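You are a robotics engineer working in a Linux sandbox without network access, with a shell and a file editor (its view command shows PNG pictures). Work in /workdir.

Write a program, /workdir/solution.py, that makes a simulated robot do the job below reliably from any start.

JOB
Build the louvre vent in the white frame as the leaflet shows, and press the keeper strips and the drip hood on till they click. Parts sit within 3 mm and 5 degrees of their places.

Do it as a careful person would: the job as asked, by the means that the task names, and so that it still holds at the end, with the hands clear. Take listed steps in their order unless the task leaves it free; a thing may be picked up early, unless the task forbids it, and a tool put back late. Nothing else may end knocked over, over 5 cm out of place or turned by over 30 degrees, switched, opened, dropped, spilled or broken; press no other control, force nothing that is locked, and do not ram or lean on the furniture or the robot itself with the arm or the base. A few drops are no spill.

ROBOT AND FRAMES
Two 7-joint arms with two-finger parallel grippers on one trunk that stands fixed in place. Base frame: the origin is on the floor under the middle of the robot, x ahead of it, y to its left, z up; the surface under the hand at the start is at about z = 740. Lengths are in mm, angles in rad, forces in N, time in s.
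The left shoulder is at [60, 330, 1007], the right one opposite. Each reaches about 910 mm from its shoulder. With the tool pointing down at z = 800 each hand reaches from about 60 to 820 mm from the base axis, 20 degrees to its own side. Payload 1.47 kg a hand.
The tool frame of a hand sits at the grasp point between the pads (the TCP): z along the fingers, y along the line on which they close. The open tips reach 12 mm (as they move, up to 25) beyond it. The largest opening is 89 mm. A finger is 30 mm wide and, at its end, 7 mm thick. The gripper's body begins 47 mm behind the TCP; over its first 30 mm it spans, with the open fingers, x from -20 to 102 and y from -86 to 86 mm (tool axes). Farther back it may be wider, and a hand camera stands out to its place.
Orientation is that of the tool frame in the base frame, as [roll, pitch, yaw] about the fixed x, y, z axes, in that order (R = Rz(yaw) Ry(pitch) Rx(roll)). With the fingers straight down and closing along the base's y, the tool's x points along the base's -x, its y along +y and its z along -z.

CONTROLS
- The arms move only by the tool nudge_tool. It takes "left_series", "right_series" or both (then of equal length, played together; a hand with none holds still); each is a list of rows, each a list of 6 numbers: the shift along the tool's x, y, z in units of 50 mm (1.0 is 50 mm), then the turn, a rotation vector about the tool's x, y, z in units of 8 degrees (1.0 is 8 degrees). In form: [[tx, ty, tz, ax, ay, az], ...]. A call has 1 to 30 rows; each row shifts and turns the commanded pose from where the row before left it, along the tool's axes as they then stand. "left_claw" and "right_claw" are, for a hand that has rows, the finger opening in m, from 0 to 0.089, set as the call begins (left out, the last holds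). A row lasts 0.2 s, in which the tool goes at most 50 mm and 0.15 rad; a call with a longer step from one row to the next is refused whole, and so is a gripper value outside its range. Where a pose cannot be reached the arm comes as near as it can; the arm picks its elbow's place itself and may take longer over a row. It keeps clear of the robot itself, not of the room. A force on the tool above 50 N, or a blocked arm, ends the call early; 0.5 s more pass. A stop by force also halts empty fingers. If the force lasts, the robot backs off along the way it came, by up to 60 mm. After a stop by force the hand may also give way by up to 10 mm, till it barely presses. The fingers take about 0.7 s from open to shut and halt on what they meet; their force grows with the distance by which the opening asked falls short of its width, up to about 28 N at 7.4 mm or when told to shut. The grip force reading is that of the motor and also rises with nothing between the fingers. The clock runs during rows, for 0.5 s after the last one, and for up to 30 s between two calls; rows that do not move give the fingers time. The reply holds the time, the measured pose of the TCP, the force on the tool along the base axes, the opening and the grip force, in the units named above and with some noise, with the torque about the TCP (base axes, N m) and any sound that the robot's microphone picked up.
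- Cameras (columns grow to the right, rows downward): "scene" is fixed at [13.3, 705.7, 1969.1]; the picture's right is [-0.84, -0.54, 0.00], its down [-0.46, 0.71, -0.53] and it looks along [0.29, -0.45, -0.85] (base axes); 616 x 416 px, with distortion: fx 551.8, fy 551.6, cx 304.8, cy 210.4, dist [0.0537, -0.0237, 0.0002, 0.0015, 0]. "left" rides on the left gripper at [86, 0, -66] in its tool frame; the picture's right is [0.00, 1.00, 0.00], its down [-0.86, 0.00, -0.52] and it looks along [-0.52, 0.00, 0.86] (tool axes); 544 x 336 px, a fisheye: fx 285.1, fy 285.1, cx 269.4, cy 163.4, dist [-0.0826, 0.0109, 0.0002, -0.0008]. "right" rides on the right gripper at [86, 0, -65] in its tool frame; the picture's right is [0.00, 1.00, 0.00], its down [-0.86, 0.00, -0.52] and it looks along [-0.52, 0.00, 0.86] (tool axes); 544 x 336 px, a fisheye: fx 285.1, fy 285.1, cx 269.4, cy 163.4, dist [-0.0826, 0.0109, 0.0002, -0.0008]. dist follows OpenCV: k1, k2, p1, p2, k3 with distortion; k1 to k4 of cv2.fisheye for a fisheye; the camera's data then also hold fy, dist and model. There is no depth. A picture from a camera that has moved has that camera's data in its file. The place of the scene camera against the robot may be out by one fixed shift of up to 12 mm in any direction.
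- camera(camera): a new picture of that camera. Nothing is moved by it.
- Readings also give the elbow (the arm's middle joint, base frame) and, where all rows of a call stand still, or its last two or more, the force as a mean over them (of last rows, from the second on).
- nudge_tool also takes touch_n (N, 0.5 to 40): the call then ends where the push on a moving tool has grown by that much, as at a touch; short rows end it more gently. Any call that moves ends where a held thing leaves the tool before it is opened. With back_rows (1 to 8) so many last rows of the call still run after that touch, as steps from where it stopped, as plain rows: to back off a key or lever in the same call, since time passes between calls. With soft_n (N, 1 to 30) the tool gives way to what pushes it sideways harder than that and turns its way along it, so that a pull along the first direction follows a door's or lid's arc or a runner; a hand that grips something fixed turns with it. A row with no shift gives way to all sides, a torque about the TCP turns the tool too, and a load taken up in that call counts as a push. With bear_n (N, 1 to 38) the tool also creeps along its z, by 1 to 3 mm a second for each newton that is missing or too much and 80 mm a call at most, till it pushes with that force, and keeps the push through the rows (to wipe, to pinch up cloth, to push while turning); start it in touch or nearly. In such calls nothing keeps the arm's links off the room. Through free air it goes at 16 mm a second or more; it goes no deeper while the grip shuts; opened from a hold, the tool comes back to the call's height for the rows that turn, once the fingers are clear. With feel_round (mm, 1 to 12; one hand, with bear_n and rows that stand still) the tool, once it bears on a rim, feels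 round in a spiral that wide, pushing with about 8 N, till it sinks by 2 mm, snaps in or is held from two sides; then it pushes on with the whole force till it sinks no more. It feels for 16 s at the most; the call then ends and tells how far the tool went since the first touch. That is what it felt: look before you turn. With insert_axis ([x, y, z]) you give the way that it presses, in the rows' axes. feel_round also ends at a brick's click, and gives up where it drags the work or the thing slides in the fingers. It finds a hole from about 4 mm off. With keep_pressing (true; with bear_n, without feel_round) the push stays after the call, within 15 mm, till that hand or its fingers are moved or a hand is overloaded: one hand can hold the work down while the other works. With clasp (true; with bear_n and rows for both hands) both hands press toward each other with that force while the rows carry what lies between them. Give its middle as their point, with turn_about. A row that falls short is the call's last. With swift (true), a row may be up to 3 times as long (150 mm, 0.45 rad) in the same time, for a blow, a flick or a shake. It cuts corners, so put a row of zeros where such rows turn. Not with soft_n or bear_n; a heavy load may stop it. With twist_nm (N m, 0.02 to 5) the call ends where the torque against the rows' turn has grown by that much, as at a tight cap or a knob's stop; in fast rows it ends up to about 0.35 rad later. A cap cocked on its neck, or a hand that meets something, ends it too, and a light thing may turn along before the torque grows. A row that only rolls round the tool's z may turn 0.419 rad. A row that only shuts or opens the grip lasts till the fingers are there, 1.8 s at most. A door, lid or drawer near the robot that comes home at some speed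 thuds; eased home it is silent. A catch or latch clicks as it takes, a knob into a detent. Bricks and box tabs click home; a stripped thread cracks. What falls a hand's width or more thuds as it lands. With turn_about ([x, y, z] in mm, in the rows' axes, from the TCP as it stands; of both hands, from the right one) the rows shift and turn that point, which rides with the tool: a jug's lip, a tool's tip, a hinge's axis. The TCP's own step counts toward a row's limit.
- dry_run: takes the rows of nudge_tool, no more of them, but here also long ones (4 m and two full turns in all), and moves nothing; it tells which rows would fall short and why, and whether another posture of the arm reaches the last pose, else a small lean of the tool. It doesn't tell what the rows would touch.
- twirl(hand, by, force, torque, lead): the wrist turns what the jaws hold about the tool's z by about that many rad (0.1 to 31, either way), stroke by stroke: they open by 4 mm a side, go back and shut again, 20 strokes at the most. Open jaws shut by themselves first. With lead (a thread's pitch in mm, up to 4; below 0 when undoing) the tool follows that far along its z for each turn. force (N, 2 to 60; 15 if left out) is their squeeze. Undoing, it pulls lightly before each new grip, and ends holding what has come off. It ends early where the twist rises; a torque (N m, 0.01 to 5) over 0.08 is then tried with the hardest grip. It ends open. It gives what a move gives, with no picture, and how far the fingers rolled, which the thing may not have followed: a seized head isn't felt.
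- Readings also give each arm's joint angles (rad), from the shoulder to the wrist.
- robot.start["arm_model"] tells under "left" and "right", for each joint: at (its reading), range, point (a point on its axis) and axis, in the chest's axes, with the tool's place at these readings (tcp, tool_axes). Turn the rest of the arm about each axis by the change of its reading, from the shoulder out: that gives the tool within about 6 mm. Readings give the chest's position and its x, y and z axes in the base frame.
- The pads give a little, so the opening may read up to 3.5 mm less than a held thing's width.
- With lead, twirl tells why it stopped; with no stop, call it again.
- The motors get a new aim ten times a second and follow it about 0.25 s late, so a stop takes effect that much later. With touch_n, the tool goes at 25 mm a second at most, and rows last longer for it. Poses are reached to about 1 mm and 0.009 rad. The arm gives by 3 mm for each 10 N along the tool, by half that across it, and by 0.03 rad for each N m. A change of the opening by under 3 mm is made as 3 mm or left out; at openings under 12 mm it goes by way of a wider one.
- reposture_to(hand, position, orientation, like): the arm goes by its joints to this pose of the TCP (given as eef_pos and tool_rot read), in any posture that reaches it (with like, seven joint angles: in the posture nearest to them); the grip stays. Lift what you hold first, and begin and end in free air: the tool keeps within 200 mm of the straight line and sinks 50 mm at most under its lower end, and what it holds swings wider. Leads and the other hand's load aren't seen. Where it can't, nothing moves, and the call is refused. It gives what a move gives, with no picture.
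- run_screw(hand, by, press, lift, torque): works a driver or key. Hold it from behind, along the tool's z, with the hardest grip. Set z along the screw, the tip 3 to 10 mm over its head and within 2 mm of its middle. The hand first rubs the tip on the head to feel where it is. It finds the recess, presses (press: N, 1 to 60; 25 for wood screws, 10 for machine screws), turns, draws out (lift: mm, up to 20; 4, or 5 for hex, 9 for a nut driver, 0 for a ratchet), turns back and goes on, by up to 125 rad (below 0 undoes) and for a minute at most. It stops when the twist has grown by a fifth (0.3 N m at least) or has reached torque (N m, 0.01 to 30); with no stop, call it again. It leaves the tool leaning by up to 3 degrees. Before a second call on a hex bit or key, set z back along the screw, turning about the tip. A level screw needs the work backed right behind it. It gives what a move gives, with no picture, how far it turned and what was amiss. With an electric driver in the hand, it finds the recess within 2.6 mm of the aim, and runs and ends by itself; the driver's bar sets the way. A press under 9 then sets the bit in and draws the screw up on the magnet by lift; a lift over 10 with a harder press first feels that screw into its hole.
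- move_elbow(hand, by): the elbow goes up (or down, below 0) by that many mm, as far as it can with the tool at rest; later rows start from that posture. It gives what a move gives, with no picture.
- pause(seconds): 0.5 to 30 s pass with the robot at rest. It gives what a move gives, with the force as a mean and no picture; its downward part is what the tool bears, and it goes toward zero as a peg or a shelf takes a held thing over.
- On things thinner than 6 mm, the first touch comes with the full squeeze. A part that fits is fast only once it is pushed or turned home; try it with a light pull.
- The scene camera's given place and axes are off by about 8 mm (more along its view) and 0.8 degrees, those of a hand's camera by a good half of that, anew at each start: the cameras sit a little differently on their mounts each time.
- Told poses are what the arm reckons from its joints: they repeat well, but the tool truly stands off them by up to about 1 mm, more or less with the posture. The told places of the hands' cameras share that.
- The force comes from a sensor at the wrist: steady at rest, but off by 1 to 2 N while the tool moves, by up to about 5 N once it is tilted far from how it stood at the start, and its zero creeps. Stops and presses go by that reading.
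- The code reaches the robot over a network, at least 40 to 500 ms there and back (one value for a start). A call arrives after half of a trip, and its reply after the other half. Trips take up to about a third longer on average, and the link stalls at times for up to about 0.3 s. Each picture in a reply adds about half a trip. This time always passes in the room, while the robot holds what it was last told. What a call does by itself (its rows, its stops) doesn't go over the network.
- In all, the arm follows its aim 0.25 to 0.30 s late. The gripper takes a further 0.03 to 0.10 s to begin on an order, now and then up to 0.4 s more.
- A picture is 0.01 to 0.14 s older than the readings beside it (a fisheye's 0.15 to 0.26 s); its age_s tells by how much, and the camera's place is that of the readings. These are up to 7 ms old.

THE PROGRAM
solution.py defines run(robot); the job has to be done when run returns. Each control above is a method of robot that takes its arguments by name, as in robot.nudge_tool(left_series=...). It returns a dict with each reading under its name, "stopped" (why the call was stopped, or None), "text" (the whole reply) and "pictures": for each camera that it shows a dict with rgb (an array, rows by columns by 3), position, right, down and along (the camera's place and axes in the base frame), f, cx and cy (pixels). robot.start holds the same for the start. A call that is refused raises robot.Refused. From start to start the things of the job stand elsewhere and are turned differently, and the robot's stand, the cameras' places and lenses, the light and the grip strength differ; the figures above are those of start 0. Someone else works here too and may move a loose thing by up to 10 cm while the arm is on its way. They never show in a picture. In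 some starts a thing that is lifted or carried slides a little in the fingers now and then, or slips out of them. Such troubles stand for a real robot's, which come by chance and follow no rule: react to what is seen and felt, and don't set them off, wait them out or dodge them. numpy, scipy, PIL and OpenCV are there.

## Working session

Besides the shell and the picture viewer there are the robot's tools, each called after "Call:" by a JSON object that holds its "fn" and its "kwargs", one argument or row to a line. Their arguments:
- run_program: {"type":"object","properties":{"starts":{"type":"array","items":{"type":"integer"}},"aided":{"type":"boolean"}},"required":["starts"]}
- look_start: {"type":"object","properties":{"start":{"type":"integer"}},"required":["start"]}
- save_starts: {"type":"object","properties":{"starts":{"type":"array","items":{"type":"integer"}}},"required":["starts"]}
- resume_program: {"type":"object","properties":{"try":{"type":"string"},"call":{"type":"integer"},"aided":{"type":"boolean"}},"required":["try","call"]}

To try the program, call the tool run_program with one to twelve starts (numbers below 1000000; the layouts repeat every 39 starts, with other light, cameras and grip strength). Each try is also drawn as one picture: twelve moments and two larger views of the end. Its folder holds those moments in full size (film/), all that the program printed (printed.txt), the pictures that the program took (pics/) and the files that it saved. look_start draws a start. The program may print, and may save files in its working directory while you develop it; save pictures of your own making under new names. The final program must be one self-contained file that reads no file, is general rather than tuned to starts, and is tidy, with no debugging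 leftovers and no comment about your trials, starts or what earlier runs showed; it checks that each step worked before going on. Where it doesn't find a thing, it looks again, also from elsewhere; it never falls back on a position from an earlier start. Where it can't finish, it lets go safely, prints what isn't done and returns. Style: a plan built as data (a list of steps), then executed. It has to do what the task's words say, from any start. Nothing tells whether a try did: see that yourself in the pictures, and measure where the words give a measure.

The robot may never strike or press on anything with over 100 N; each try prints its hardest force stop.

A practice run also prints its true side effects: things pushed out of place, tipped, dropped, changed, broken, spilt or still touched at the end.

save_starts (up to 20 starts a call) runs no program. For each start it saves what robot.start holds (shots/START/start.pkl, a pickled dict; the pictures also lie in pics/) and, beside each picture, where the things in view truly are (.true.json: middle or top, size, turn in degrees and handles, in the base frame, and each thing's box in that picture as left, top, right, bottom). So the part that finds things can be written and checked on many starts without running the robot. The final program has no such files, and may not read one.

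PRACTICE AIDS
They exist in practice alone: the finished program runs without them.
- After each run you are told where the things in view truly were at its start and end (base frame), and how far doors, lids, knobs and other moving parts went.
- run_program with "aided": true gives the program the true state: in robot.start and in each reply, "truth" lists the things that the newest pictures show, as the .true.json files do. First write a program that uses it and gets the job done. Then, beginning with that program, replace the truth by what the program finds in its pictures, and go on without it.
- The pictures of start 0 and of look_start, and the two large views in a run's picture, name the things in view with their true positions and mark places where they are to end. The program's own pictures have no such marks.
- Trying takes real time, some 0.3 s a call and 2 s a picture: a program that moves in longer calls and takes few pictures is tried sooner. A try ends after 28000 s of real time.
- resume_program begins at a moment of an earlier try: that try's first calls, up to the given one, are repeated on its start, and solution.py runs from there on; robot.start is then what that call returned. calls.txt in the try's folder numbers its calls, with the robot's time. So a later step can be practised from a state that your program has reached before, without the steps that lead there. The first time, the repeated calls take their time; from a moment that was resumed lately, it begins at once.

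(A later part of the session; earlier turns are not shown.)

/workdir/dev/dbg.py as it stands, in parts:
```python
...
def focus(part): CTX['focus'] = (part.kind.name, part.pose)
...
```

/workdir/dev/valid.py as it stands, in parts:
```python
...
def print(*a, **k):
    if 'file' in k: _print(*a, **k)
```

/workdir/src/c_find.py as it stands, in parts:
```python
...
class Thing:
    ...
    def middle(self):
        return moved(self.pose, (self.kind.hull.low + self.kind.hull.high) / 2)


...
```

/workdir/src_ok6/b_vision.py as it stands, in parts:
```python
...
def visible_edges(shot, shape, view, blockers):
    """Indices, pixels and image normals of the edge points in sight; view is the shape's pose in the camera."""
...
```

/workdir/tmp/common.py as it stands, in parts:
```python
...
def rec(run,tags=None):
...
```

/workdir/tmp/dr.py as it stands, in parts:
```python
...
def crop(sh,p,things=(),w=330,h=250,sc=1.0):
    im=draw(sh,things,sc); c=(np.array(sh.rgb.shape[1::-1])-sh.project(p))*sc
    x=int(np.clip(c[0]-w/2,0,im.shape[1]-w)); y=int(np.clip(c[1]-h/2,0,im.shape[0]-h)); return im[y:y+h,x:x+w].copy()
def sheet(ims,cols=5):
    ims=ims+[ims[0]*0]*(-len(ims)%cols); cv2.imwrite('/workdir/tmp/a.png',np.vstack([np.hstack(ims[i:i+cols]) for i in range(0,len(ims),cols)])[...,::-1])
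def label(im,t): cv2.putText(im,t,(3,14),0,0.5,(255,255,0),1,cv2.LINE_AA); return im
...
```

```bash
cd /workdir; for s in 3 21 22 26; do echo "=== $s"; grep -E "DROP|find_again|hunt|HANDOVER|sight_load|handed|both hold|TROUBLE|STOP|REFUSED|None$" runs/048_start$s/log.txt | grep -v "lead_in" | cut -c1-260; done
```

```text
=== 3
 98 DROP screen (474.1 -375.7 837.5|98.5) f 0.13 roll 12
 98    TROUBLE in attempt dropped
115   hunt 12s [926, 926, 926, 926, 926, 777]
115  find_again True screen [ 474.7 -376.2  748.3] tilt 0 pitch -0 astray False merit 2.00  true [475.0, -376.0, 748.0] tilt 0
191 DROP comb (481.1 -175.7 830.9|-0.1) f 0.00 roll -20
191    TROUBLE in attempt dropped
208   hunt 13s [676, 675, 674, 674, 303, 302]
208  find_again True comb [ 487.2 -246.3  761.2] tilt 98 pitch -6 astray True merit 2.00  true [487.0, -246.0, 761.0] tilt 100
208  plan (499.5 -226.5 764.6|-30.9) right grasp(55 19 23|lean 0 90|yaw -0) HANDOVER grasp(0 0 54|lean -0 -0|yaw 180) 5.0s
224  sight_load [-0.6  -0.13  0.38  0.47  0.01 -0.25] sup [0.85 0.41 0.65 0.37 0.39 0.85 0.37 0.85 0.34 0.35]  true [446.0, 1.0, 957.0] tilt 63 comb [446.    1.8 957. ] tilt 63 pitch 59
228    both hold: F [ 0.6 -1.4  0.7] [ 0.  -0.4  0.1] M [-0.09 -0.11 -0.08] [ 0.05 -0.04  0.01] gaps 47.2 12.0
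230  handed over gap 12.0 load [ 0.44  0.   -0.72  0.   -0.16  0.  ]
323 DROP slat (501.1 254.3 827.6|89.7) f 0.00 roll -20
323    TROUBLE in attempt dropped
340   hunt 5s [307, 307, 306, 306, 245, 245]
340  find_again True slat [498.7 254.9 758.8] tilt 90 pitch 0 astray True merit 2.00  true [498.0, 255.0, 759.0] tilt 90
340  plan (479.8 256.8 758.8|84.5) left grasp(-78 23 19|lean 0 90|yaw -0) HANDOVER grasp(0 0 43|lean 0 -0|yaw -0) 4.9s
357  sight_load [-0.27  1.39  3.43  0.91  0.04  0.01] sup [0.74 0.71 0.5  0.31 0.31 0.66 0.51 0.33 0.32 0.26]  true [467.0, -11.0, 953.0] tilt 46 slat [467.9 -12.8 955.7] tilt 47 pitch -35
361    both hold: F [ 0.5 -0.6  1.9] [ 0.  -1.  -0.6] M [-0.24  0.05  0.02] [ 0.24 -0.08 -0.07] gaps 3.2 38.0
363  handed over gap 2.8 load [-0.22  0.   -0.03  0.    0.14  0.  ]
493 DROP slat (399.5 218.9 821.3|85.5) f 0.13 roll 40
493    TROUBLE in attempt dropped
511   hunt 5s [366, 365, 365, 365, 179, 179]
511  find_again True slat [334.6 225.  741.3] tilt 90 pitch -0 astray True merit 2.00  true [334.0, 225.0, 741.0] tilt 90
511  plan (353.6 225.2 741.3|-89.3) right grasp(55 23 19|lean 0 90|yaw -0) HANDOVER grasp(0 0 48|lean -0 -0|yaw 180) 5.1s
528  sight_load [-0.53 -1.82 -1.48 -3.12 -0.07 -0.17] sup [0.85 0.63 0.61 0.41 0.36 0.63 0.55 0.54 0.4  0.43]  true [444.0, 4.0, 958.0] tilt 118 slat [443.    3.3 956.6] tilt 61 pitch 59
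532    both hold: F [ 0.3 -1.3  1.1] [ 0.2 -0.4 -0.1] M [-0.05 -0.03 -0.23] [ 0.   -0.11  0.16] gaps 37.6 3.2
534  handed over gap 2.8 load [-0.27  0.   -0.8   0.   -0.17  0.  ]
565 DROP keeper strip (623.1 229.8 837.9|92.9) f 0.10 roll 40
565    TROUBLE in attempt dropped
583   hunt 8s [769, 769, 767, 767, 643, 642]
583  find_again True keeper strip [595. 228. 746.] tilt 180 pitch -0 astray True merit 2.00  true [595.0, 228.0, 746.0] tilt 180
583  plan (595.0 228.0 752.2|92.4) left grasp(-55 0 -16|lean -0 0|yaw -180) HANDOVER grasp(0 0 28|lean -0 -0|yaw 180) 7.9s
601  sight_load [-1.39  0.57 -0.11  4.52 -0.16 -0.04] sup [0.93 0.92 0.92 0.93 0.81 0.93 0.92 0.93 0.46 0.91]  true [430.0, -4.0, 969.0] tilt 83 keeper strip [430.7  -4.  969.1] tilt 80 pitch -50
605    both hold: F [ 0.7 -2.1  2.9] [-0.6 -1.  -0.3] M [-0.39 -0.03 -0.01] [-0.09  0.02  0.11] gaps 19.6 18.8
607  handed over gap 19.6 load [ 0.49  0.    0.26  0.   -0.05  0.  ]
=== 21
127 DROP comb (431.0 -178.0 833.5|-0.0) f 0.00 roll 40
127    TROUBLE in attempt dropped
144   hunt 11s [868, 868, 717, 716, 463, 463]
144  find_again True comb [ 430.5 -320.4  746. ] tilt 90 pitch -0 astray True merit 2.00  true [430.0, -320.0, 746.0] tilt 90
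144  plan (433.6 -343.6 746.0|7.4) right grasp(55 -19 23|lean 0 -90|yaw 0) HANDOVER grasp(0 0 54|lean -0 -0|yaw 180) 4.4s
160  sight_load [ 0.44  0.65  1.04  0.68  0.25 -0.07] sup [0.81 0.81 0.36 0.31 0.35 0.81 0.32 0.81 0.31 0.3 ]  true [378.0, 1.0, 1016.0] tilt 95 comb [ 378.1    2.1 1015.5] tilt 95 pitch -76
164    both hold: F [-2.6  1.5 -0.6] [0.1 0.1 0.3] M [-0.06 -0.12 -0.14] [ 0.04 -0.03  0.06] gaps 46.8 12.0
166  handed over gap 12.0 load [ 0.57  0.    0.25  0.   -0.17  0.  ]
298 DROP slat (361.9 305.7 818.0|90.1) f 0.00 roll 20
298    TROUBLE in attempt dropped
316   hunt 5s [276, 275, 275, 275, 229, 218]
316  find_again True slat [354.5 305.9 759. ] tilt 90 pitch -0 astray True merit 2.00  true [354.0, 306.0, 759.0] tilt 90
316  plan (335.5 305.3 759.0|91.8) None
354    TROUBLE in pick_up the part is not in the fingers
371   hunt 5s [145, 144, 132, 103, 102, 85]
371  find_again True slat [480.  304.5 763.4] tilt 5 pitch -1 astray True merit 2.00  true [480.0, 304.0, 764.0] tilt 5
409 DROP slat (511.6 305.3 817.5|90.0) f 0.00 roll 40
409    TROUBLE in attempt dropped
427   hunt 5s [372, 372, 372, 372, 306, 301]
427  find_again True slat [498.4 305.2 759. ] tilt 90 pitch -0 astray True merit 2.00  true [501.0, 305.0, 759.0] tilt 90
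427  plan (479.4 305.2 759.0|90.0) left grasp(55 23 19|lean 0 90|yaw -0) HANDOVER grasp(0 0 43|lean -0 -0|yaw 180) 4.7s
445  sight_load [ 0.08 -0.08  1.26 -0.36 -1.93 -0.01] sup [0.77 0.61 0.57 0.29 0.24 0.65 0.41 0.82 0.3  0.48]  true [378.0, -5.0, 1015.0] tilt 85 slat [ 378.3   -6.2 1014.7] tilt 93 pitch -77
449    both hold: F [-3.2  0.8  0. ] [ 0.2  0.3 -0.2] M [ 0.02  0.   -0.33] [ 0.02 -0.04  0.05] gaps 2.7 38.1
451  handed over gap 2.7 load [-0.08  0.    0.    0.    0.1   0.  ]
452     REFUSED right [-0.45  0.66  0.81  1.86  0.91  1.72 -2.48] -> [-0.68 -0.87  1.67  2.38  0.76  0.45 -1.06] it found no way there; nothing moved
530   hunt 6s [320, 320, 320, 320, 249, 243]
530  find_again True slat [354.3 306.  759. ] tilt 90 pitch 0 astray True merit 2.00  true [354.0, 306.0, 759.0] tilt 90
530  plan (373.3 306.6 759.0|-88.3) left grasp(55 23 19|lean 0 90|yaw -0) HANDOVER grasp(0 0 48|lean -0 -0|yaw 180) 5.2s
546  sight_load [ 0.77 -0.52  0.66 -1.66 -1.12  0.12] sup [0.79 0.63 0.66 0.28 0.25 0.78 0.41 0.8  0.34 0.63]  true [376.0, -4.0, 1015.0] tilt 95 slat [ 376.    -4.3 1014.8] tilt 94 pitch -77
550    both hold: F [-2.8  1.4  0.1] [-0.2 -0.1 -0.3] M [ 0.04  0.03 -0.36] [ 0.03 -0.08  0.12] gaps 3.3 38.1
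552  handed over gap 2.7 load [0.04 0.   0.33 0.   0.02 0.  ]
553     REFUSED right [-0.38  0.64  0.71  1.84  0.94  1.78 -2.5 ] -> [-0.44 -0.89  1.57  2.47  0.68  0.51 -0.91] it found no way there; nothing moved
616 DROP keeper strip (676.2 318.2 810.2|152.5) f 0.14 roll -20
616    TROUBLE in attempt dropped
634   hunt 8s [414, 413, 413, 413, 413, 395]
634  find_again True keeper strip [655.6 315.2 746.2] tilt 0 pitch 0 astray False merit 2.00  true [655.0, 315.0, 746.0] tilt 0
=== 22
 98 DROP screen (531.0 -274.4 843.6|149.6) f 0.03 roll -12
 98    TROUBLE in attempt dropped
115   hunt 12s [789, 789, 788, 788, 788, 629]
115  find_again True screen [ 530.9 -274.5  748.8] tilt 0 pitch -0 astray False merit 2.00  true [531.0, -274.0, 748.0] tilt 0
192 DROP comb (530.1 -26.5 821.3|0.1) f 0.00 roll 40
192    TROUBLE in attempt dropped
211   hunt 12s [527, 522, 521, 520, 267, 246]
211  find_again True comb [530.6 -14.5 762.1] tilt 89 pitch -0 astray True merit 2.00  true [531.0, -14.0, 762.0] tilt 90
211  plan (530.6 -38.0 761.7|-0.1) right grasp(55 -19 23|lean 0 -90|yaw 0) HANDOVER grasp(0 0 54|lean -0 -0|yaw 180) 5.2s
227  sight_load [ 0.63  0.08 -0.04 -0.88  0.2   0.06] sup [0.82 0.83 0.3  0.28 0.3  0.82 0.28 0.82 0.25 0.25]  true [467.0, 1.0, 1003.0] tilt 75 comb [ 466.9    0.9 1002.4] tilt 75 pitch -53
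231    both hold: F [ 0.2  0.  -0.5] [0.  3.7 1.8] M [ 0.06 -0.05 -0.14] [-0.23 -0.25  0.51] gaps 47.2 12.1
233  handed over gap 12.1 load [-0.28  0.    0.17  0.   -0.03  0.  ]
298 DROP slat (521.6 404.8 816.1|90.1) f 0.00 roll -40
298    TROUBLE in attempt dropped
316   hunt 6s [323, 323, 323, 322, 296, 268]
316  find_again True slat [537.3 404.7 759.3] tilt 90 pitch 0 astray True merit 2.00  true [537.0, 405.0, 759.0] tilt 90
316  plan (518.3 404.7 759.3|90.0) left grasp(55 23 19|lean 0 90|yaw -0) HANDOVER grasp(0 0 43|lean -0 -0|yaw 180) 4.8s
332  sight_load [-0.11  1.26  3.23  0.07 -0.38  0.05] sup [0.73 0.57 0.64 0.33 0.34 0.52 0.31 0.65 0.34 0.38]  true [468.0, -6.0, 1003.0] tilt 73 slat [ 469.5   -8.1 1004.5] tilt 73 pitch -53
336    both hold: F [ 0.6 -0.5  0.6] [-0.4  2.8  0.4] M [-0.06 -0.03  0.02] [-0.22 -0.2   0.23] gaps 2.7 37.4
338  handed over gap 2.7 load [ 0.06  0.   -0.43  0.   -0.17  0.  ]
398 DROP slat (467.4 388.1 814.8|88.4) f 0.06 roll 20
398    TROUBLE in attempt dropped
416   hunt 5s [240, 240, 199, 194, 194, 194]
416  find_again True slat [457.5 389.  759.3] tilt 90 pitch -0 astray True merit 2.00  true [457.0, 389.0, 759.0] tilt 90
416  plan (438.6 389.5 759.3|88.4) None
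482     REFUSED left [-0.18  0.36  0.05  1.8  -0.02  0.98 -1.69] -> [ 1.28  0.17 -0.51  2.27  2.23 -0.43  0.01] it found no way there; nothing moved
483     REFUSED left [ 0.58  0.17 -0.29  2.02  0.81  0.36 -0.56] -> [ 1.28  0.17 -0.51  2.27  2.23 -0.43  0.01] it found no way there; nothing moved
483     REFUSED left [ 0.58  0.17 -0.29  2.02  0.81  0.36 -0.56] -> [ 0.53  0.15  0.3   2.31  2.   -0.52  0.22] it found no way there; nothing moved
484     REFUSED left [ 0.6   0.01 -0.15  2.28  0.38  0.02  0.77] -> [ 0.53  0.15  0.3   2.31  2.   -0.52  0.22] it found no way there; nothing moved
515   hunt 5s [264, 263, 263, 263, 258, 258]
515  find_again True slat [457.5 388.9 759.3] tilt 90 pitch 0 astray True merit 2.00  true [457.0, 389.0, 759.0] tilt 90
515  plan (438.5 389.4 759.3|88.5) left grasp(-78 23 19|lean 0 90|yaw -0) HANDOVER grasp(0 0 48|lean 0 -0|yaw -0) 5.1s
532  sight_load [-0.12  0.71  2.42  0.92  0.36 -0.24] sup [0.76 0.62 0.57 0.34 0.33 0.62 0.47 0.29 0.34 0.35]  true [515.0, -9.0, 953.0] tilt 133 slat [515.8 -11.3 954.2] tilt 48 pitch -36
536    both hold: F [ 1.  -0.2  0.1] [-1.   3.1  0. ] M [0.08 0.11 0.02] [-0.2  -0.18  0.31] gaps 3.1 37.8
538  handed over gap 2.7 load [-0.1   0.    0.18  0.    0.06 -0.  ]
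601 DROP keeper strip (386.2 513.1 825.2|87.6) f 0.00 roll -20
601    TROUBLE in attempt dropped
619   hunt 8s [446, 446, 446, 446, 446, 377]
619  find_again True keeper strip [378.8 512.3 746.4] tilt 0 pitch 0 astray False merit 2.00  true [378.0, 512.0, 746.0] tilt 0
=== 26
161 DROP comb (436.8 -247.1 830.4|-2.9) f 0.14 roll 20
161    TROUBLE in attempt dropped
178   hunt 12s [424, 423, 421, 420, 419, 404]
178  find_again True comb [ 431.5 -207.3  760.8] tilt 99 pitch 0 astray True merit 2.00  true [432.0, -207.0, 761.0] tilt 100
178  plan (430.3 -230.5 764.4|-2.9) right grasp(55 -22 23|lean 0 -90|yaw 0) HANDOVER grasp(0 0 54|lean -0 -0|yaw 180) 4.9s
194  sight_load [-0.23 -0.35  0.72 -0.87 -0.02 -0.09] sup [0.81 0.31 0.3  0.27 0.29 0.81 0.3  0.81 0.28 0.23]  true [375.0, 3.0, 1015.0] tilt 96 comb [ 375.4    3.9 1015.2] tilt 96 pitch -76
198    both hold: F [ 0.3 -0.5 -1.1] [-0.8 -0.1 -0.1] M [0.   0.13 0.03] [-0.04 -0.01 -0.04] gaps 47.2 12.0
200  handed over gap 12.0 load [ 0.33  0.   -0.03  0.    0.02  0.  ]
237 DROP slat (370.8 180.0 807.1|94.1) f 0.09 roll 40
237    TROUBLE in attempt dropped
255   hunt 5s [212, 206, 197, 171, 115, 114]
255  find_again True slat [377.4 181.3 768.2] tilt 60 pitch -0 astray True merit 2.00  true [375.0, 182.0, 767.0] tilt 58
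255  plan (360.9 181.5 758.6|-90.2) None
281  plan (390.9 204.6 744.8|89.8) left grasp(80 -0 55|lean 15 -0|yaw -0) HANDOVER grasp(-3 0 46|lean -15 -0|yaw 180) 2.9s
303  sight_load [  4.12  -8.16   6.48 -11.31  -3.26  -0.21] sup [0.63 0.62 0.58 0.53 0.43 0.45 0.62 0.57 0.5  0.57]  true [399.0, -39.0, 955.0] tilt 3 slat [402.4 -36.4 964.8] tilt 14 pitch 0
307    both hold: F [-1.1  0.8 -0.5] [ 1.1 -0.4  0.2] M [-0.04  0.15  0.01] [-0.03 -0.2   0.12] gaps 3.6 3.2
309  handed over gap 3.2 load [-0.54  0.    0.23  0.   -0.2   0.  ]
455 DROP slat (511.7 203.1 821.8|89.5) f 0.00 roll 40
455    TROUBLE in attempt dropped
473   hunt 5s [201, 200, 200, 199, 199, 199]
473  find_again True slat [492.4 203.3 759.6] tilt 84 pitch 0 astray True merit 2.00  true [493.0, 203.0, 759.0] tilt 90
473  plan (473.5 202.9 757.7|91.5) right grasp(-78 23 19|lean -0 90|yaw -180) HANDOVER grasp(0 0 43|lean -0 -0|yaw 180) 5.4s
479     STOP stopped in row 1 (right hand): the held thing left the tool; the commanded pose is now the measured one
480    TROUBLE in pick_up the part is not in the fingers
498   hunt 5s [231, 229, 228, 226, 226, 225]
498  find_again True slat [376.4 182.2 757.8] tilt 89 pitch -0 astray True merit 2.00  true [377.0, 182.0, 759.0] tilt 90
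498  plan (357.4 182.3 757.3|-90.3) right grasp(78 -23 19|lean -0 -90|yaw 180) HANDOVER grasp(0 0 43|lean 0 -0|yaw -0) 5.5s
513  sight_load [-10.72  -1.41  -0.05   1.71  -0.36  -0.28] sup [0.68 0.72 0.35 0.35 0.27 0.54 0.56 0.27 0.37 0.25]  true [360.0, 11.0, 1010.0] tilt 76 slat [ 354.1   13.7 1017.4] tilt 74 pitch -49
517    both hold: F [ 0.3 -0.2 -0.7] [ 0.1  0.6 -0.9] M [ 0.32 -0.05 -0.13] [-0.41  0.22  0.2 ] gaps 38.0 3.6
519  handed over gap 2.8 load [-0.38  0.   -0.69 -0.   -0.05  0.  ]
576    TROUBLE in attempt the slat is not in its seat
594   hunt 4s [157, 72]
594  find_again True slat [412.5 -73.8 784.4] tilt 35 pitch -7 astray True merit 2.00  true [412.0, -73.0, 784.0] tilt 38
634   hunt 5s [200, 200, 194, 194, 193, 191]
634  find_again True slat [504.9 208.4 760.2] tilt 82 pitch 0 astray True merit 2.00  true [505.0, 208.0, 759.0] tilt 90
634  plan (523.4 211.7 757.5|-79.9) left grasp(55 23 19|lean 0 90|yaw -0) HANDOVER grasp(0 0 48|lean -0 -0|yaw 180) 5.2s
639    TROUBLE in pick_up the part is not in the fingers
657   hunt 5s [119, 117, 113, 113, 111, 111]
657  find_again True slat [485.1 206.2 757.9] tilt 91 pitch 0 astray True merit 2.00  true [485.0, 207.0, 759.0] tilt 90
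657  plan (504.1 206.4 758.4|90.6) left grasp(78 -21 19|lean -15 -75|yaw 165) HANDOVER grasp(0 0 48|lean -0 -0|yaw 180) 5.5s
672  sight_load [ 0.63  3.58  0.61  4.28  0.13 -2.15] sup [0.75 0.26 0.58 0.26 0.42 0.45 0.61 0.5  0.26 0.25]  true [414.0, -4.0, 950.0] tilt 53 slat [413.9  -4.3 950.5] tilt 51 pitch 40
676    both hold: F [ 0.2  0.1 -1.1] [ 0.9  0.2 -1.3] M [0.18 0.12 0.06] [-0.2   0.15  0.04] gaps 3.2 38.0
678  handed over gap 2.8 load [ 0.44  0.   -0.23  0.   -0.22  0.  ]
755 DROP keeper strip (551.9 172.6 814.9|84.7) f 0.10 roll 40
755    TROUBLE in attempt dropped
773   hunt 8s [447, 447, 433, 423, 395, 395]
773  find_again True keeper strip [536.  174.5 749.3] tilt 90 pitch -0 astray True merit 2.00  true [536.0, 175.0, 749.0] tilt 90
773  plan (542.2 174.1 749.3|-93.4) left grasp(55 18 6|lean 0 90|yaw -0) HANDOVER grasp(0 0 28|lean -0 -0|yaw 180) 7.0s
790  sight_load [ 0.25  1.35 -0.83  4.23 -0.2  -0.1 ] sup [0.87 0.49 0.87 0.23 0.18 0.87 0.41 0.87 0.25 0.87]  true [380.0, -4.0, 1015.0] tilt 96 keeper strip [ 379.9   -3.7 1015.3] tilt 96 pitch -77
794    both hold: F [ 0.1 -0.7 -1.3] [ 0.7  0.4 -1.4] M [0.07 0.19 0.1 ] [-0.12  0.12 -0.08] gaps 19.2 11.6
796  handed over gap 19.2 load [-0.49  0.    0.21  0.   -0.26  0.  ]
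846 DROP drip hood (418.4 -373.2 834.6|-5.7) f 0.12 roll 20
846    TROUBLE in attempt dropped
864   hunt 9s [300, 299, 218, 217, 217, 217]
864  find_again True drip hood [ 416.7 -392.1  747.1] tilt 180 pitch -0 astray True merit 2.00  true [417.0, -391.0, 747.0] tilt 180
864  plan (416.7 -392.2 754.5|-8.0) right grasp(35 -7 -21|lean 0 0|yaw 0) HANDOVER grasp(-45 0 10|lean 0 -0|yaw -0) 7.9s
880  sight_load [-0.39 -0.31  0.37 -0.4   0.13  0.09] sup [0.82 0.83 0.82 0.47 0.82 0.82 0.47 0.82 0.45 0.82]  true [394.0, 12.0, 982.0] tilt 103 drip hood [394.1  12.7 981.7] tilt 103 pitch -71
884    both hold: F [ 1.5  0.4 -1.9] [-0.5  0.2 -0.9] M [-0.02  0.05  0.02] [-0.06  0.02  0.05] gaps 10.0 24.8
886  handed over gap 24.8 load [-0.02  0.   -0.29  0.    0.11  0.  ]
```

```bash
cd /workdir; for s in 9 4; do echo "=== $s"; grep -E "DROP|find_again|hunt|HANDOVER|sight_load|handed|both hold|TROUBLE|STOP|REFUSED|None$|^... ==" runs/048_start$s/log.txt | grep -v "lead_in" | cut -c1-230 | head -90; done
```

```text
=== 9
 85 == lay the insect screen into the frame t 161.7
112 == stand a comb along the left wall t 231.2
127 DROP comb (706.5 91.8 822.0|-87.5) f 0.00 roll 40
127    TROUBLE in attempt dropped
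128 == stand a comb along the left wall t 258.5
145   hunt 12s [815, 815, 668, 667, 667, 667]
145  find_again True comb [704.4 101.  746. ] tilt 90 pitch -0 astray True merit 2.00  true [704.0, 101.0, 746.0] tilt 90
145  plan (681.0 99.3 746.0|-85.8) left grasp(-55 -19 23|lean -0 -90|yaw 180) HANDOVER grasp(0 0 54|lean 0 -0|yaw -0) 4.1s
161  sight_load [-0.29  0.58  0.17  0.46 -0.17 -0.08] sup [0.83 0.83 0.83 0.28 0.28 0.83 0.26 0.83 0.27 0.26]  true [418.0, -1.0, 1004.0] tilt 77 comb [ 418.8   -1.1 1004. ] tilt 77 pitch 57
165    both hold: F [-0.2 -0.7  0.3] [-1.1  1.1 -0.8] M [-0.13 -0.03  0.  ] [-0.02 -0.1   0.11] gaps 12.0 46.8
167  handed over gap 12.0 load [ 0.03 -0.    0.   -0.   -0.04  0.  ]
189 == stand a comb along the right wall t 375.2
200     STOP stopped in row 4 (right hand): the held thing left the tool; the commanded pose is now the measured one
200    TROUBLE in pick_up the right hand was stopped: stopped in row 4 (right hand): the held thing left the tool; the commanded pose is now the measured one
201 == stand a comb along the right wall t 394.7
218   hunt 11s [499, 499, 499, 498, 409, 406]
218  find_again True comb [ 481.4 -228.   767.4] tilt 0 pitch 0 astray False merit 2.00  true [481.0, -228.0, 767.0] tilt 0
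249 == slide slat 1 into its slots t 473.9
265 DROP slat (446.8 236.0 811.4|89.6) f 0.07 roll -20
265    TROUBLE in attempt dropped
266 == slide slat 1 into its slots t 501.3
283   hunt 5s [180, 177, 175, 171, 170, 170]
283  find_again True slat [455.8 236.7 767.4] tilt 55 pitch 0 astray True merit 2.00  true [455.0, 237.0, 767.0] tilt 58
283  plan (440.2 236.6 756.5|90.3) None
283  plan (471.3 255.3 745.0|89.9) None
298   hunt 5s [170, 148, 128, 117, 116, 97]
298  find_again True slat [456.7 236.6 770.8] tilt 55 pitch 1 astray True merit 2.00  true [455.0, 237.0, 767.0] tilt 58
298  plan (441.2 236.7 759.9|89.9) None
341 == slide slat 2 into its slots t 639.1
368 == slide slat 3 into its slots t 684.8
396 == slide slat 4 into its slots t 733.6
424 == slide slat 5 into its slots t 780.3
439 DROP slat (561.8 255.0 812.1|90.0) f 0.00 roll -40
439    TROUBLE in attempt dropped
440 == slide slat 5 into its slots t 805.0
457   hunt 5s [174, 174, 133, 111, 90, 90]
457  find_again True slat [588.7 256.3 759. ] tilt 90 pitch -0 astray True merit 2.00  true [586.0, 256.0, 753.0] tilt 119
457  plan (569.8 257.5 759.0|86.4) left grasp(-55 23 19|lean -0 90|yaw -180) HANDOVER grasp(0 0 43|lean 0 -0|yaw -0) 4.7s
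462    TROUBLE in pick_up the part is not in the fingers
463 == slide slat 5 into its slots t 853.2
480   hunt 5s [310, 160, 159, 155, 148, 147]
480  find_again True slat [585.9 256.3 751.7] tilt 51 pitch 0 astray True merit 2.00  true [586.0, 256.0, 751.0] tilt 125
480  plan (600.6 256.2 739.6|89.7) None
495   hunt 5s [151, 150, 148, 146, 111, 109]
495  find_again True slat [457.  238.5 769.1] tilt 57 pitch 0 astray True merit 2.00  true [455.0, 238.0, 767.0] tilt 58
500    TROUBLE in close_on something keeps the hand from the slat
500 == slide slat 5 into its slots t 921.0
517   hunt 5s [182, 182, 181, 181, 167, 163]
517  find_again True slat [456.9 238.5 769. ] tilt 57 pitch -1 astray True merit 2.00  true [455.0, 239.0, 767.0] tilt 58
522    TROUBLE in close_on something keeps the hand from the slat
522 == slide slat 5 into its slots t 957.7
539   hunt 4s [225, 197, 173, 138, 119, 113]
539  find_again True slat [457.  239.2 768.9] tilt 58 pitch -0 astray True merit 2.00  true [455.0, 239.0, 767.0] tilt 58
544    TROUBLE in close_on something keeps the hand from the slat
544 == slide slat 5 into its slots t 995.5
561   hunt 5s [178, 173, 171, 150, 150, 141]
561  find_again True slat [456.8 239.8 769.6] tilt 56 pitch -1 astray True merit 2.00  true [455.0, 240.0, 767.0] tilt 58
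566    TROUBLE in close_on something keeps the hand from the slat
566 == slide slat 5 into its slots t 1033.4
583   hunt 5s [175, 175, 175, 164, 140, 138]
583  find_again True slat [457.6 241.1 764. ] tilt 0 pitch 0 astray False merit 2.00  true [449.0, 240.0, 771.0] tilt 31
583  plan (457.6 241.1 745.0|89.8) None
598   hunt 5s [170, 169, 169, 148, 139, 96]
598  find_again True slat [469.2 255.6 764. ] tilt 0 pitch -0 astray False merit 2.00  true [470.0, 255.0, 764.0] tilt 5
598  plan (469.2 255.6 745.0|89.9) None
613   hunt 5s [249, 247, 136, 125, 125]
613  find_again True slat [586.9 256.5 749.9] tilt 53 pitch 0 astray True merit 2.00  true [586.0, 256.0, 751.0] tilt 125
613  plan (602.2 256.5 738.6|89.7) None
669   hunt 4s [104, 102, 98, 95, 94, 58]
669  find_again True slat [611.5 259.8 757.6] tilt 49 pitch -0 astray True merit 2.00  true [586.0, 256.0, 751.0] tilt 125
674    TROUBLE in pick_up the part is not in the fingers
675 == slide slat 5 into its slots t 1237.5
693   hunt 4s []
693  find_again True slat [469.3 255.6 764. ] tilt 0 pitch 0 astray False merit 0.74  true [470.0, 255.0, 764.0] tilt 5
693  plan (469.3 255.6 745.0|89.9) None
693  plan (457.6 241.1 745.0|89.8) None
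708   hunt 5s [238, 177, 130, 94, 92, 90]
708  find_again True slat [449.4 240.5 769.9] tilt 26 pitch 0 astray True merit 2.00  true [449.0, 240.0, 771.0] tilt 31
708  plan (440.9 240.5 752.9|-90.3) None
708  plan (469.2 255.6 745.0|89.9) None
723   hunt 4s [100, 88, 61, 52, 52]
723  find_again True slat [607.  260.9 759.2] tilt 62 pitch 0 astray True merit 2.00  true [586.0, 256.0, 751.0] tilt 125
723  plan (623.7 260.3 750.1|87.7) left grasp(55 -23 19|lean 0 -90|yaw 0) HANDOVER grasp(0 0 43|lean -0 -0|yaw 180) 5.9s
728    TROUBLE in pick_up the part is not in the fingers
=== 4
 84 == lay the insect screen into the frame t 181.9
 94     STOP stopped in row 4 (right hand): the held thing left the tool; the commanded pose is now the measured one
 94    TROUBLE in pick_up the right hand was stopped: stopped in row 4 (right hand): the held thing left the tool; the commanded pose is now the measured one
 95 == lay the insect screen into the frame t 229.4
112   hunt 11s [671, 670, 670, 670, 670, 568]
112  find_again True screen [ 452.3 -289.1  748.2] tilt 0 pitch 0 astray False merit 2.00  true [452.0, -289.0, 748.0] tilt 0
139 == stand a comb along the left wall t 323.9
175 == stand a comb along the right wall t 389.1
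191 DROP comb (480.9 -125.6 808.5|0.3) f 0.00 roll 20
191    TROUBLE in attempt dropped
192 == stand a comb along the right wall t 422.6
209   hunt 12s [559, 558, 558, 557, 557, 229]
209  find_again True comb [ 479.3 -124.8  762.1] tilt 89 pitch 0 astray True merit 2.00  true [479.0, -125.0, 762.0] tilt 90
209  plan (476.4 -101.5 761.8|7.3) right grasp(55 19 23|lean 0 90|yaw -0) HANDOVER grasp(0 0 54|lean -0 -0|yaw 180) 5.4s
226  sight_load [-0.78 -0.95  0.31 -0.13 -0.03 -0.02] sup [0.78 0.78 0.28 0.33 0.29 0.78 0.29 0.78 0.28 0.26]  true [446.0, 1.0, 957.0] tilt 62 comb [445.8   2.1 956.4] tilt 62 pitch 59
230    both hold: F [-0.2 -1.4 -0.5] [-0.4  0.7 -0.2] M [-0.05 -0.06 -0.12] [-0.06  0.06  0.11] gaps 46.8 12.0
232  handed over gap 12.0 load [ 0.57  0.    0.06  0.   -0.08  0.  ]
254 == slide slat 1 into its slots t 564.5
298 == slide slat 2 into its slots t 652.8
325 == slide slat 3 into its slots t 704.1
340 DROP slat (420.5 279.4 820.6|85.8) f 0.09 roll 40
340    TROUBLE in attempt dropped
341 == slide slat 3 into its slots t 732.6
358   hunt 5s [235, 235, 234, 233, 230, 228]
358  find_again True slat [407.1 280.3 758. ] tilt 85 pitch 0 astray True merit 2.00  true [409.0, 280.0, 759.0] tilt 90
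358  plan (388.2 281.6 756.4|85.9) None
383 == slide slat 4 into its slots t 816.6
410 == slide slat 5 into its slots t 867.1
438 == slide slat 6 into its slots t 920.8
453 DROP slat (561.5 305.2 822.0|90.2) f 0.00 roll -40
453    TROUBLE in attempt dropped
454 == slide slat 6 into its slots t 950.4
471   hunt 5s [204, 160, 159, 159, 159, 152]
471  find_again True slat [596.7 324.3 750.7] tilt 57 pitch -0 astray True merit 2.00  true [596.0, 324.0, 749.0] tilt 116
471  plan (580.8 323.3 740.3|-86.6) None
486   hunt 5s [139, 139, 125, 124, 118, 117]
486  find_again True slat [407.3 279.6 757.5] tilt 85 pitch -1 astray True merit 2.00  true [409.0, 280.0, 759.0] tilt 90
486  plan (388.4 280.9 756.0|-93.9) left grasp(55 -18 19|lean 0 -90|yaw 0) HANDOVER grasp(0 0 43|lean -0 -0|yaw 180) 5.2s
503  sight_load [ 1.45 -2.78  0.93 -1.06  3.74  0.92] sup [0.58 0.54 0.67 0.27 0.26 0.55 0.26 0.49 0.28 0.51]  true [450.0, -3.0, 958.0] tilt 118 slat [448.8  -2.6 961. ] tilt 58 pitch 54
507    both hold: F [ 0.5 -1.7  0.9] [-0.2 -1.  -0.7] M [ 0.08  0.16 -0.47] [-0.14 -0.07  0.38] gaps 3.6 37.5
509  handed over gap 2.8 load [-0.1   0.   -0.51  0.    0.33  0.  ]
526 == start the last slat in its slots by the near wall and let it slide home t 1103.3
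544   hunt 5s [224, 206, 191, 189, 167, 167]
544  find_again True slat [596.7 323.8 749.2] tilt 59 pitch -1 astray True merit 2.00  true [596.0, 324.0, 749.0] tilt 116
544  plan (580.4 323.1 739.4|-86.4) None
596     REFUSED right [ 0.61  0.13  0.46  2.09  0.35  0.78 -1.26] -> [ 1.14  0.41  0.29  1.66 -0.3   1.17 -1.08] it found no way there; nothing moved
597     REFUSED right [ 0.75  0.23  0.5   1.76  0.01  1.14 -1.15] -> [ 1.14  0.41  0.29  1.66 -0.3   1.17 -1.08] it found no way there; nothing moved
597     REFUSED right [ 0.75  0.23  0.5   1.76  0.01  1.14 -1.15] -> [ 1.75  0.42 -0.45  1.67  0.01  1.14 -1.29] it found no way there; nothing moved
597     REFUSED right [ 0.75  0.23  0.5   1.76  0.01  1.14 -1.15] -> [ 1.24  0.29  0.05  1.59  0.01  1.3  -1.21] it found no way there; nothing moved
597     REFUSED right [ 0.75  0.23  0.5   1.76  0.01  1.14 -1.15] -> [ 0.61  0.61  0.99  1.63 -0.68  1.31 -0.86] it found no way there; nothing moved
597     REFUSED right [ 0.75  0.23  0.5   1.76  0.01  1.14 -1.15] -> [ 0.69  0.38  0.76  1.57 -0.29  1.38 -1.03] it found no way there; nothing moved
597     REFUSED right [ 0.75  0.23  0.5   1.76  0.01  1.14 -1.15] -> [ 2.26  0.74 -1.18  1.64  0.53  1.24 -1.62] it found no way there; nothing moved
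597     REFUSED right [ 0.75  0.23  0.5   1.76  0.01  1.14 -1.15] -> [ 1.48  0.41 -0.31  1.61  0.22  1.34 -1.34] it found no way there; nothing moved
597     REFUSED right [ 0.75  0.23  0.5   1.76  0.01  1.14 -1.15] -> [-0.82 -0.89  1.8   1.63  0.71  1.33 -1.72] it found no way there; nothing moved
598     REFUSED right [-0.12 -0.21  1.28  1.46  0.22  1.39 -1.33] -> [-0.82 -0.89  1.8   1.63  0.71  1.33 -1.72] it found no way there; nothing moved
598    TROUBLE in swing_to the right hand finds no free way
598   hunt 3s []
598  find_again True slat [191.6  28.2 763.7] tilt 0 pitch 0 astray False merit 0.19  true [466.0, 36.0, 779.0] tilt 143
616   hunt 3s []
616  find_again True slat [169.1 203.  763.7] tilt 0 pitch 0 astray False merit 0.16  true [466.0, 36.0, 779.0] tilt 143
616     REFUSED right [ 0.86 -0.06  0.12  2.22  0.32  1.2  -2.31] -> [ 1.24  0.32  0.15  1.85 -0.06  0.97  1.38] it found no way there; nothing moved
617     REFUSED right [ 0.94  0.07  0.24  1.93  0.12  1.25 -0.44] -> [ 1.24  0.32  0.15  1.85 -0.06  0.97  1.38] it found no way there; nothing moved
617     REFUSED right [ 0.94  0.07  0.24  1.93  0.12  1.25 -0.44] -> [ 1.24  0.32  0.15  1.85 -0.06  0.97 -1.76] it found no way there; nothing moved
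617     REFUSED right [ 0.94  0.07  0.24  1.93  0.12  1.25 -0.44] -> [ 1.17  0.15  0.1   1.77  0.05  1.27 -1.11] it found no way there; nothing moved
617     REFUSED right [ 0.94  0.07  0.24  1.93  0.12  1.25 -0.44] -> [ 1.89  0.37 -0.58  1.85  0.24  0.99  1.18] it found no way there; nothing moved
618     REFUSED right [ 1.35  0.18 -0.11  1.77  0.15  1.28  0.41] -> [ 1.89  0.37 -0.58  1.85  0.24  0.99  1.18] it found no way there; nothing moved
618     REFUSED right [ 1.35  0.18 -0.11  1.77  0.15  1.28  0.41] -> [ 1.89  0.37 -0.58  1.85  0.24  0.99 -1.97] it found no way there; nothing moved
619     REFUSED right [ 1.63  0.23 -0.37  1.69  0.18  1.3  -0.76] -> [ 1.89  0.37 -0.58  1.85  0.24  0.99 -1.97] it found no way there; nothing moved
619     REFUSED right [ 1.63  0.23 -0.37  1.69  0.18  1.3  -0.76] -> [ 0.63  0.45  0.85  1.84 -0.4   1.03 -1.53] it found no way there; nothing moved
619     REFUSED right [ 1.63  0.23 -0.37  1.69  0.18  1.3  -0.76] -> [ 1.14  0.3   0.23  1.65 -0.09  1.32 -1.16] it found no way there; nothing moved
619     REFUSED right [ 1.63  0.23 -0.37  1.69  0.18  1.3  -0.76] -> [ 0.63  0.45  0.85  1.84 -0.4   1.03  1.61] it found no way there; nothing moved
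619     REFUSED right [ 1.63  0.23 -0.37  1.69  0.18  1.3  -0.76] -> [ 1.1   0.3   0.29  1.65 -0.11  1.32  0.42] it found no way there; nothing moved
619     REFUSED right [ 1.63  0.23 -0.37  1.69  0.18  1.3  -0.76] -> [ 2.4   0.78 -1.31  1.8   0.81  1.23  0.82] it found no way there; nothing moved
619     REFUSED right [ 1.63  0.23 -0.37  1.69  0.18  1.3  -0.76] -> [ 2.01  0.43 -0.84  1.65  0.42  1.39  0.09] it found no way there; nothing moved
619     REFUSED right [ 1.63  0.23 -0.37  1.69  0.18  1.3  -0.76] -> [ 2.4   0.78 -1.31  1.8   0.81  1.23 -2.32] it found no way there; nothing moved
619     REFUSED right [ 1.63  0.23 -0.37  1.69  0.18  1.3  -0.76] -> [ 2.03  0.45 -0.88  1.65  0.44  1.4  -1.49] it found no way there; nothing moved
619     REFUSED right [ 1.63  0.23 -0.37  1.69  0.18  1.3  -0.76] -> [-0.71 -0.93  1.71  1.78  0.96  1.34  0.74] it found no way there; nothing moved
620     REFUSED right [ 0.46 -0.25  0.68  1.49  0.49  1.46  0.09] -> [-0.71 -0.93  1.71  1.78  0.96  1.34  0.74] it found no way there; nothing moved
620     REFUSED right [ 0.46 -0.25  0.68  1.49  0.49  1.46  0.09] -> [-0.71 -0.93  1.71  1.78  0.96  1.34 -2.4 ] it found no way there; nothing moved
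620     REFUSED right [ 0.46 -0.25  0.68  1.49  0.49  1.46  0.09] -> [-0.25 -0.51  1.27  1.39  0.67  1.54 -1.08] it found no way there; nothing moved
620    TROUBLE in swing_to the right hand finds no free way
623     REFUSED right [ 0.65  0.15  0.78  2.18 -0.26  0.71 -2.59] -> [ 1.03  0.28  0.37  1.94 -0.17  0.86  0.45] it found no way there; nothing moved
623     REFUSED right [ 0.65  0.15  0.78  2.18 -0.26  0.71 -2.59] -> [ 0.86  0.13  0.56  1.97 -0.13  0.94 -1.14] it found no way there; nothing moved
623     REFUSED right [ 0.65  0.15  0.78  2.18 -0.26  0.71 -2.59] -> [ 1.7   0.28 -0.34  1.94  0.09  0.86  0.27] it found no way there; nothing moved
623     REFUSED right [ 0.65  0.15  0.78  2.18 -0.26  0.71 -2.59] -> [ 1.19  0.14  0.2   1.98 -0.05  0.94 -1.19] it found no way there; nothing moved
623     REFUSED right [ 0.65  0.15  0.78  2.18 -0.26  0.71 -2.59] -> [ 0.42  0.51  1.09  1.91 -0.59  0.98  0.73] it found no way there; nothing moved
623     REFUSED right [ 0.65  0.15  0.78  2.18 -0.26  0.71 -2.59] -> [ 0.49  0.22  0.98  1.97 -0.28  0.97 -1.03] it found no way there; nothing moved
623     REFUSED right [ 0.65  0.15  0.78  2.18 -0.26  0.71 -2.59] -> [-0.64 -0.87  1.71  1.87  0.93  1.19 -0.27] it found no way there; nothing moved
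623     REFUSED right [ 0.65  0.15  0.78  2.18 -0.26  0.71 -2.59] -> [ 0.02 -0.35  1.18  1.87  0.31  1.11 -1.42] it found no way there; nothing moved
623     REFUSED right [ 0.65  0.15  0.78  2.18 -0.26  0.71 -2.59] -> [ 1.47  0.18 -0.13  1.95  0.08  1.06 -1.26] it found no way there; nothing moved
```

```bash
cd /workdir; grep -v REFUSED runs/048_start4/log.txt | grep -B6 -A2 -E "STOP" | tail -50 | cut -c1-230; grep -n -E "force on the tool" runs/048_start4/calls.txt | cut -c1-300 | head
```

```text
 84 search keeper strip 26 1.6s 0.91(820.0 304.9 739.7|126.3) 0.90(614.2 315.5 739.7|93.5)
 84 search drip hood 26 3.2s 0.74(644.6 -193.8 739.7|-91.2) 0.34(629.6 -193.5 739.7|88.9)
 84 search slat 26 6.4s 0.81(471.0 305.5 744.7|89.8) 0.81(440.8 305.5 744.7|89.9) 0.80(410.7 305.5 744.7|90.0) 0.75(501.0 305.5 744.7|90.0) 0.71(531.1 305.3 744.7|90.1) 0.70(380.5 305.4 744.7|89.9) 0.68(561.3 305.2 744.7|90.1) 0.4
 84 == lay the insect screen into the frame t 181.9
 84  plan (453.2 -289.6 739.7|-0.8) right grasp(0 0 30|lean 0 0|yaw 90) lean 0 0.2s
 88  confirm True [-0.2  0.4  0.  -0. ] sup [0.83 0.83 0.55 0.61 0.55 0.83 0.83] 0.82 384
 94     STOP stopped in row 4 (right hand): the held thing left the tool; the commanded pose is now the measured one
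 94    TROUBLE in pick_up the right hand was stopped: stopped in row 4 (right hand): the held thing left the tool; the commanded pose is now the measured one
 95 == lay the insect screen into the frame t 229.4
--
927  confirm False [ 0.  0.  0. -0.] sup [0.17 0.15 0.17 0.16 0.19 0.19 0.17] 0.13 217
934     other posture [-2.77  1.06 -0.94  0.81  1.21  1.42  1.8 ] [-2.72  1.   -0.92  0.93  1.16  1.35  1.78]
936 search slat 3 1.2s 0.43(-887.0 -634.6 744.7|90.9) 0.29(-581.9 -613.9 744.7|90.1)
936   hunt 2s []
936  find_again True slat [-887.  -634.6  763.7] tilt 0 pitch 0 astray False merit 0.43  true [466.0, 36.0, 779.0] tilt 143
936  plan (-887.0 -634.6 744.7|90.9) None
938     STOP stopped (right hand): the force on the tool passed its limit at 50 N (the readings are from after the stop); the commanded pose is now the measured one
938    TROUBLE in swing_to the right hand was stopped: stopped (right hand): the force on the tool passed its limit at 50 N (the readings are from after the stop); the commanded pose is now the measured one
971     other posture [ 0.55 -0.07  0.17  2.19 -0.08  1.    1.29] [ 0.41 -0.08  0.3   2.19 -0.07  1.    1.28]
--
1584  plan (614.0 325.2 758.6|93.3) None
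1584  plan (-824.0 -391.4 744.7|176.1) None
1594 search slat 3 1.0s 0.42(-633.3 -471.5 744.7|90.3) 0.36(-959.1 -478.9 744.7|87.4)
1594   hunt 1s []
1594  find_again True slat [-633.3 -471.5  763.7] tilt 0 pitch 0 astray False merit 0.42  true [466.0, 36.0, 779.0] tilt 143
1594  plan (-633.3 -471.5 744.7|90.3) right grasp(3 -0 51|lean 15 -0|yaw -0) lean 0 0.3s
1595     STOP stopped (right hand): the force on the tool passed its limit at 50 N (the readings are from after the stop); the commanded pose is now the measured one
1595    TROUBLE in swing_to the right hand was stopped: stopped (right hand): the force on the tool passed its limit at 50 N (the readings are from after the stop); the commanded pose is now the measured one
1596     STOP stopped (right hand): the force on the tool passed its limit at 50 N (the readings are from after the stop); the commanded pose is now the measured one
1596    TROUBLE in swing_to the right hand was stopped: stopped (right hand): the force on the tool passed its limit at 50 N (the readings are from after the stop); the commanded pose is now the measured one
1599  confirm False [0. 0. 0. 0.] sup [0.22 0.24 0.24 0.21 0.2  0.25 0.21] 0.16 106
```

```bash
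cd /workdir; export OMP_NUM_THREADS=1 OPENBLAS_NUM_THREADS=1; cat > tmp/v2.py <<'E'
exec(open('tmp/dr.py').read())
ims=[]
for a in sys.argv[1:]:
    r,n=a.split(':'); S=[s for s in rec(r,['find_again']) if s.n<=int(n)][-5:]
    print([s.n for s in S])
    p=np.r_[S[0].focus.middle()[:2],755]
    ims+=[label(crop(s,p,[],400,300,1.3),a) for s in S[:4]]
sheet(ims,4)
E
python3 tmp/v2.py 048_start9:283 048_start9:480 048_start4:471 048_start26:473
```

```text
[271, 274, 277, 280, 283]
[468, 471, 474, 477, 480]
[459, 462, 465, 468, 471]
[461, 464, 467, 470, 473]
```

View /workdir/tmp/a.png

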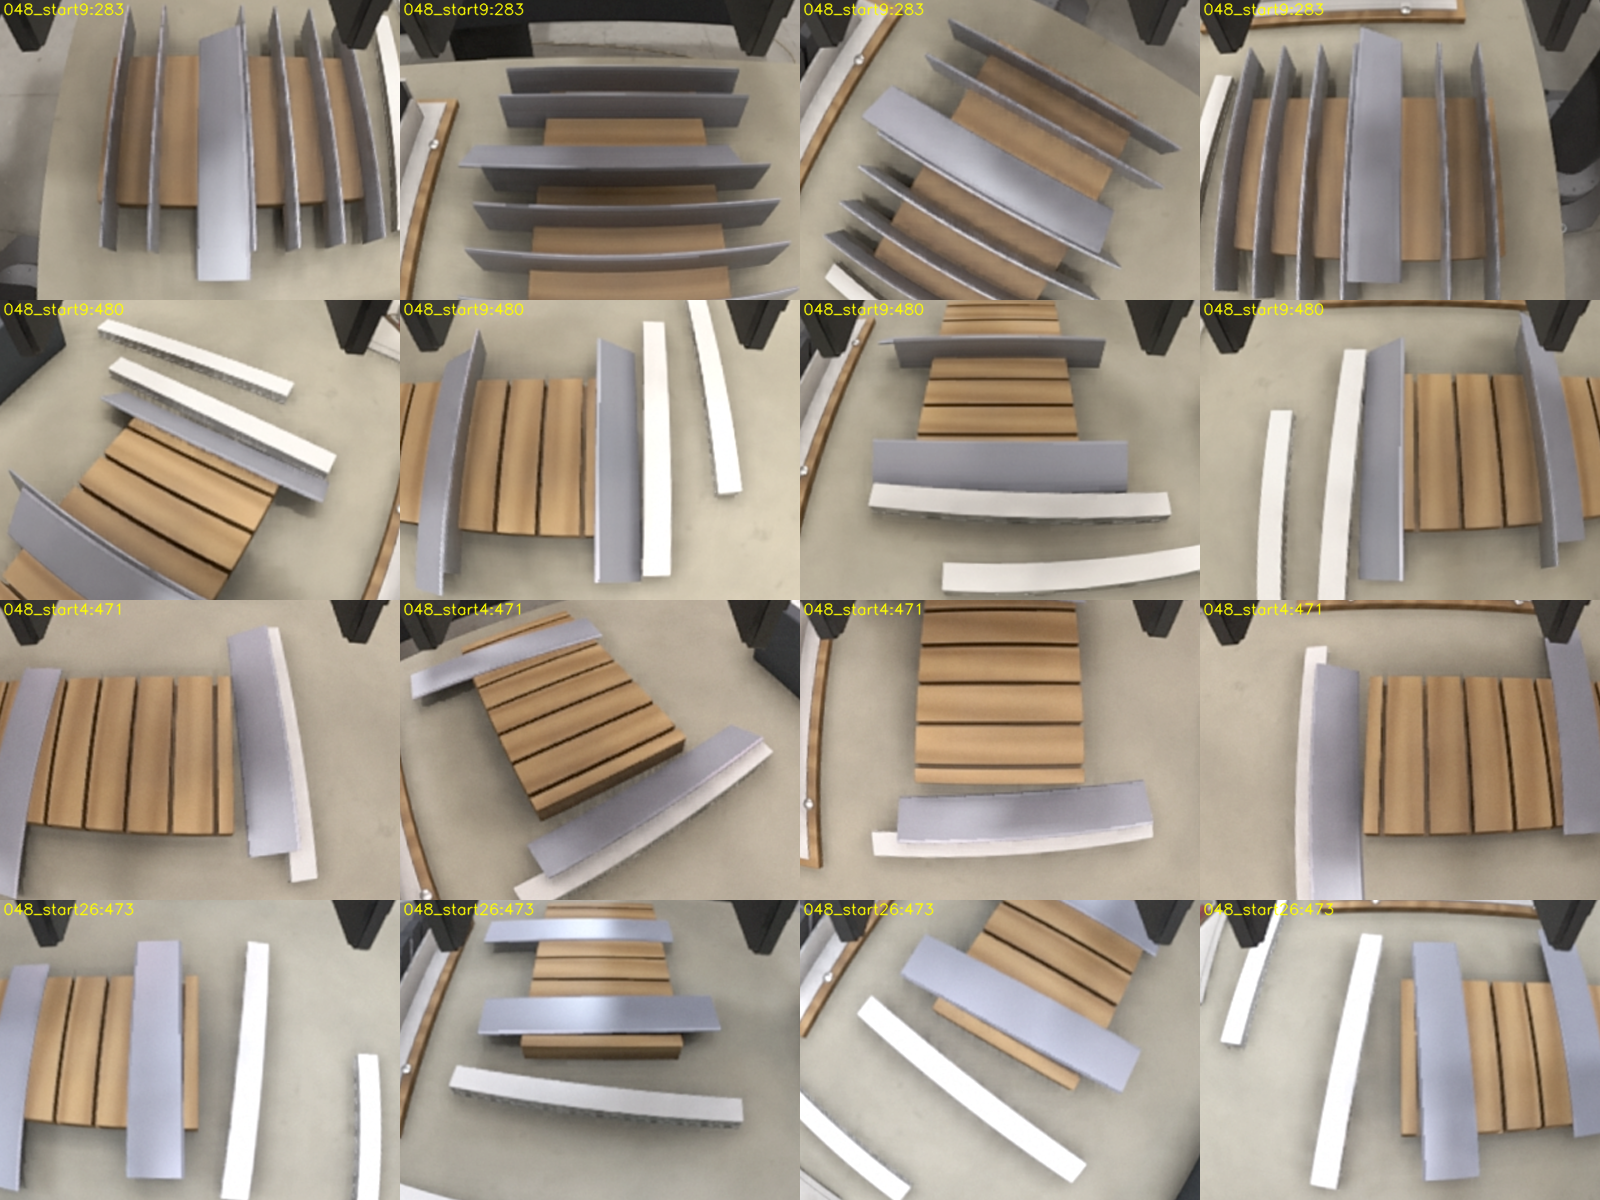

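```bash
cd /workdir; export OMP_NUM_THREADS=1 OPENBLAS_NUM_THREADS=1; cat > tmp/v3.py <<'E'
exec(open('tmp/dr.py').read())
def draw2(sh,things,sc=1):
    im=(255*(sh.rgb/255)**0.8).astype(np.uint8)
    for t in things:
        idx,px,n=visible_edges(sh,t.kind.bare,inv(sh.camera)@t.pose,())
        for p in px[::2]: cv2.circle(im,tuple(np.round(p*8).astype(int)),5,(255,0,255),-1,cv2.LINE_AA,3)
    return np.ascontiguousarray(im[::-1,::-1])
ims=[]
for a in sys.argv[1:]:
    r,n=a.split(':'); S=[s for s in rec(r,['sight_load']) if int(n)-8<=s.n<=int(n)]
    print([s.n for s in S]); ims+=[label(draw2(s,[s.focus]),a) for s in S]
sheet(ims,3)
E
python3 tmp/v3.py 048_start26:513 048_start26:303 048_start3:357 048_start22:332 048_start4:503 048_start26:672
```

```text
[510, 513]
[299, 303]
[354, 357]
[329, 332]
[500, 503]
[669, 672]
```

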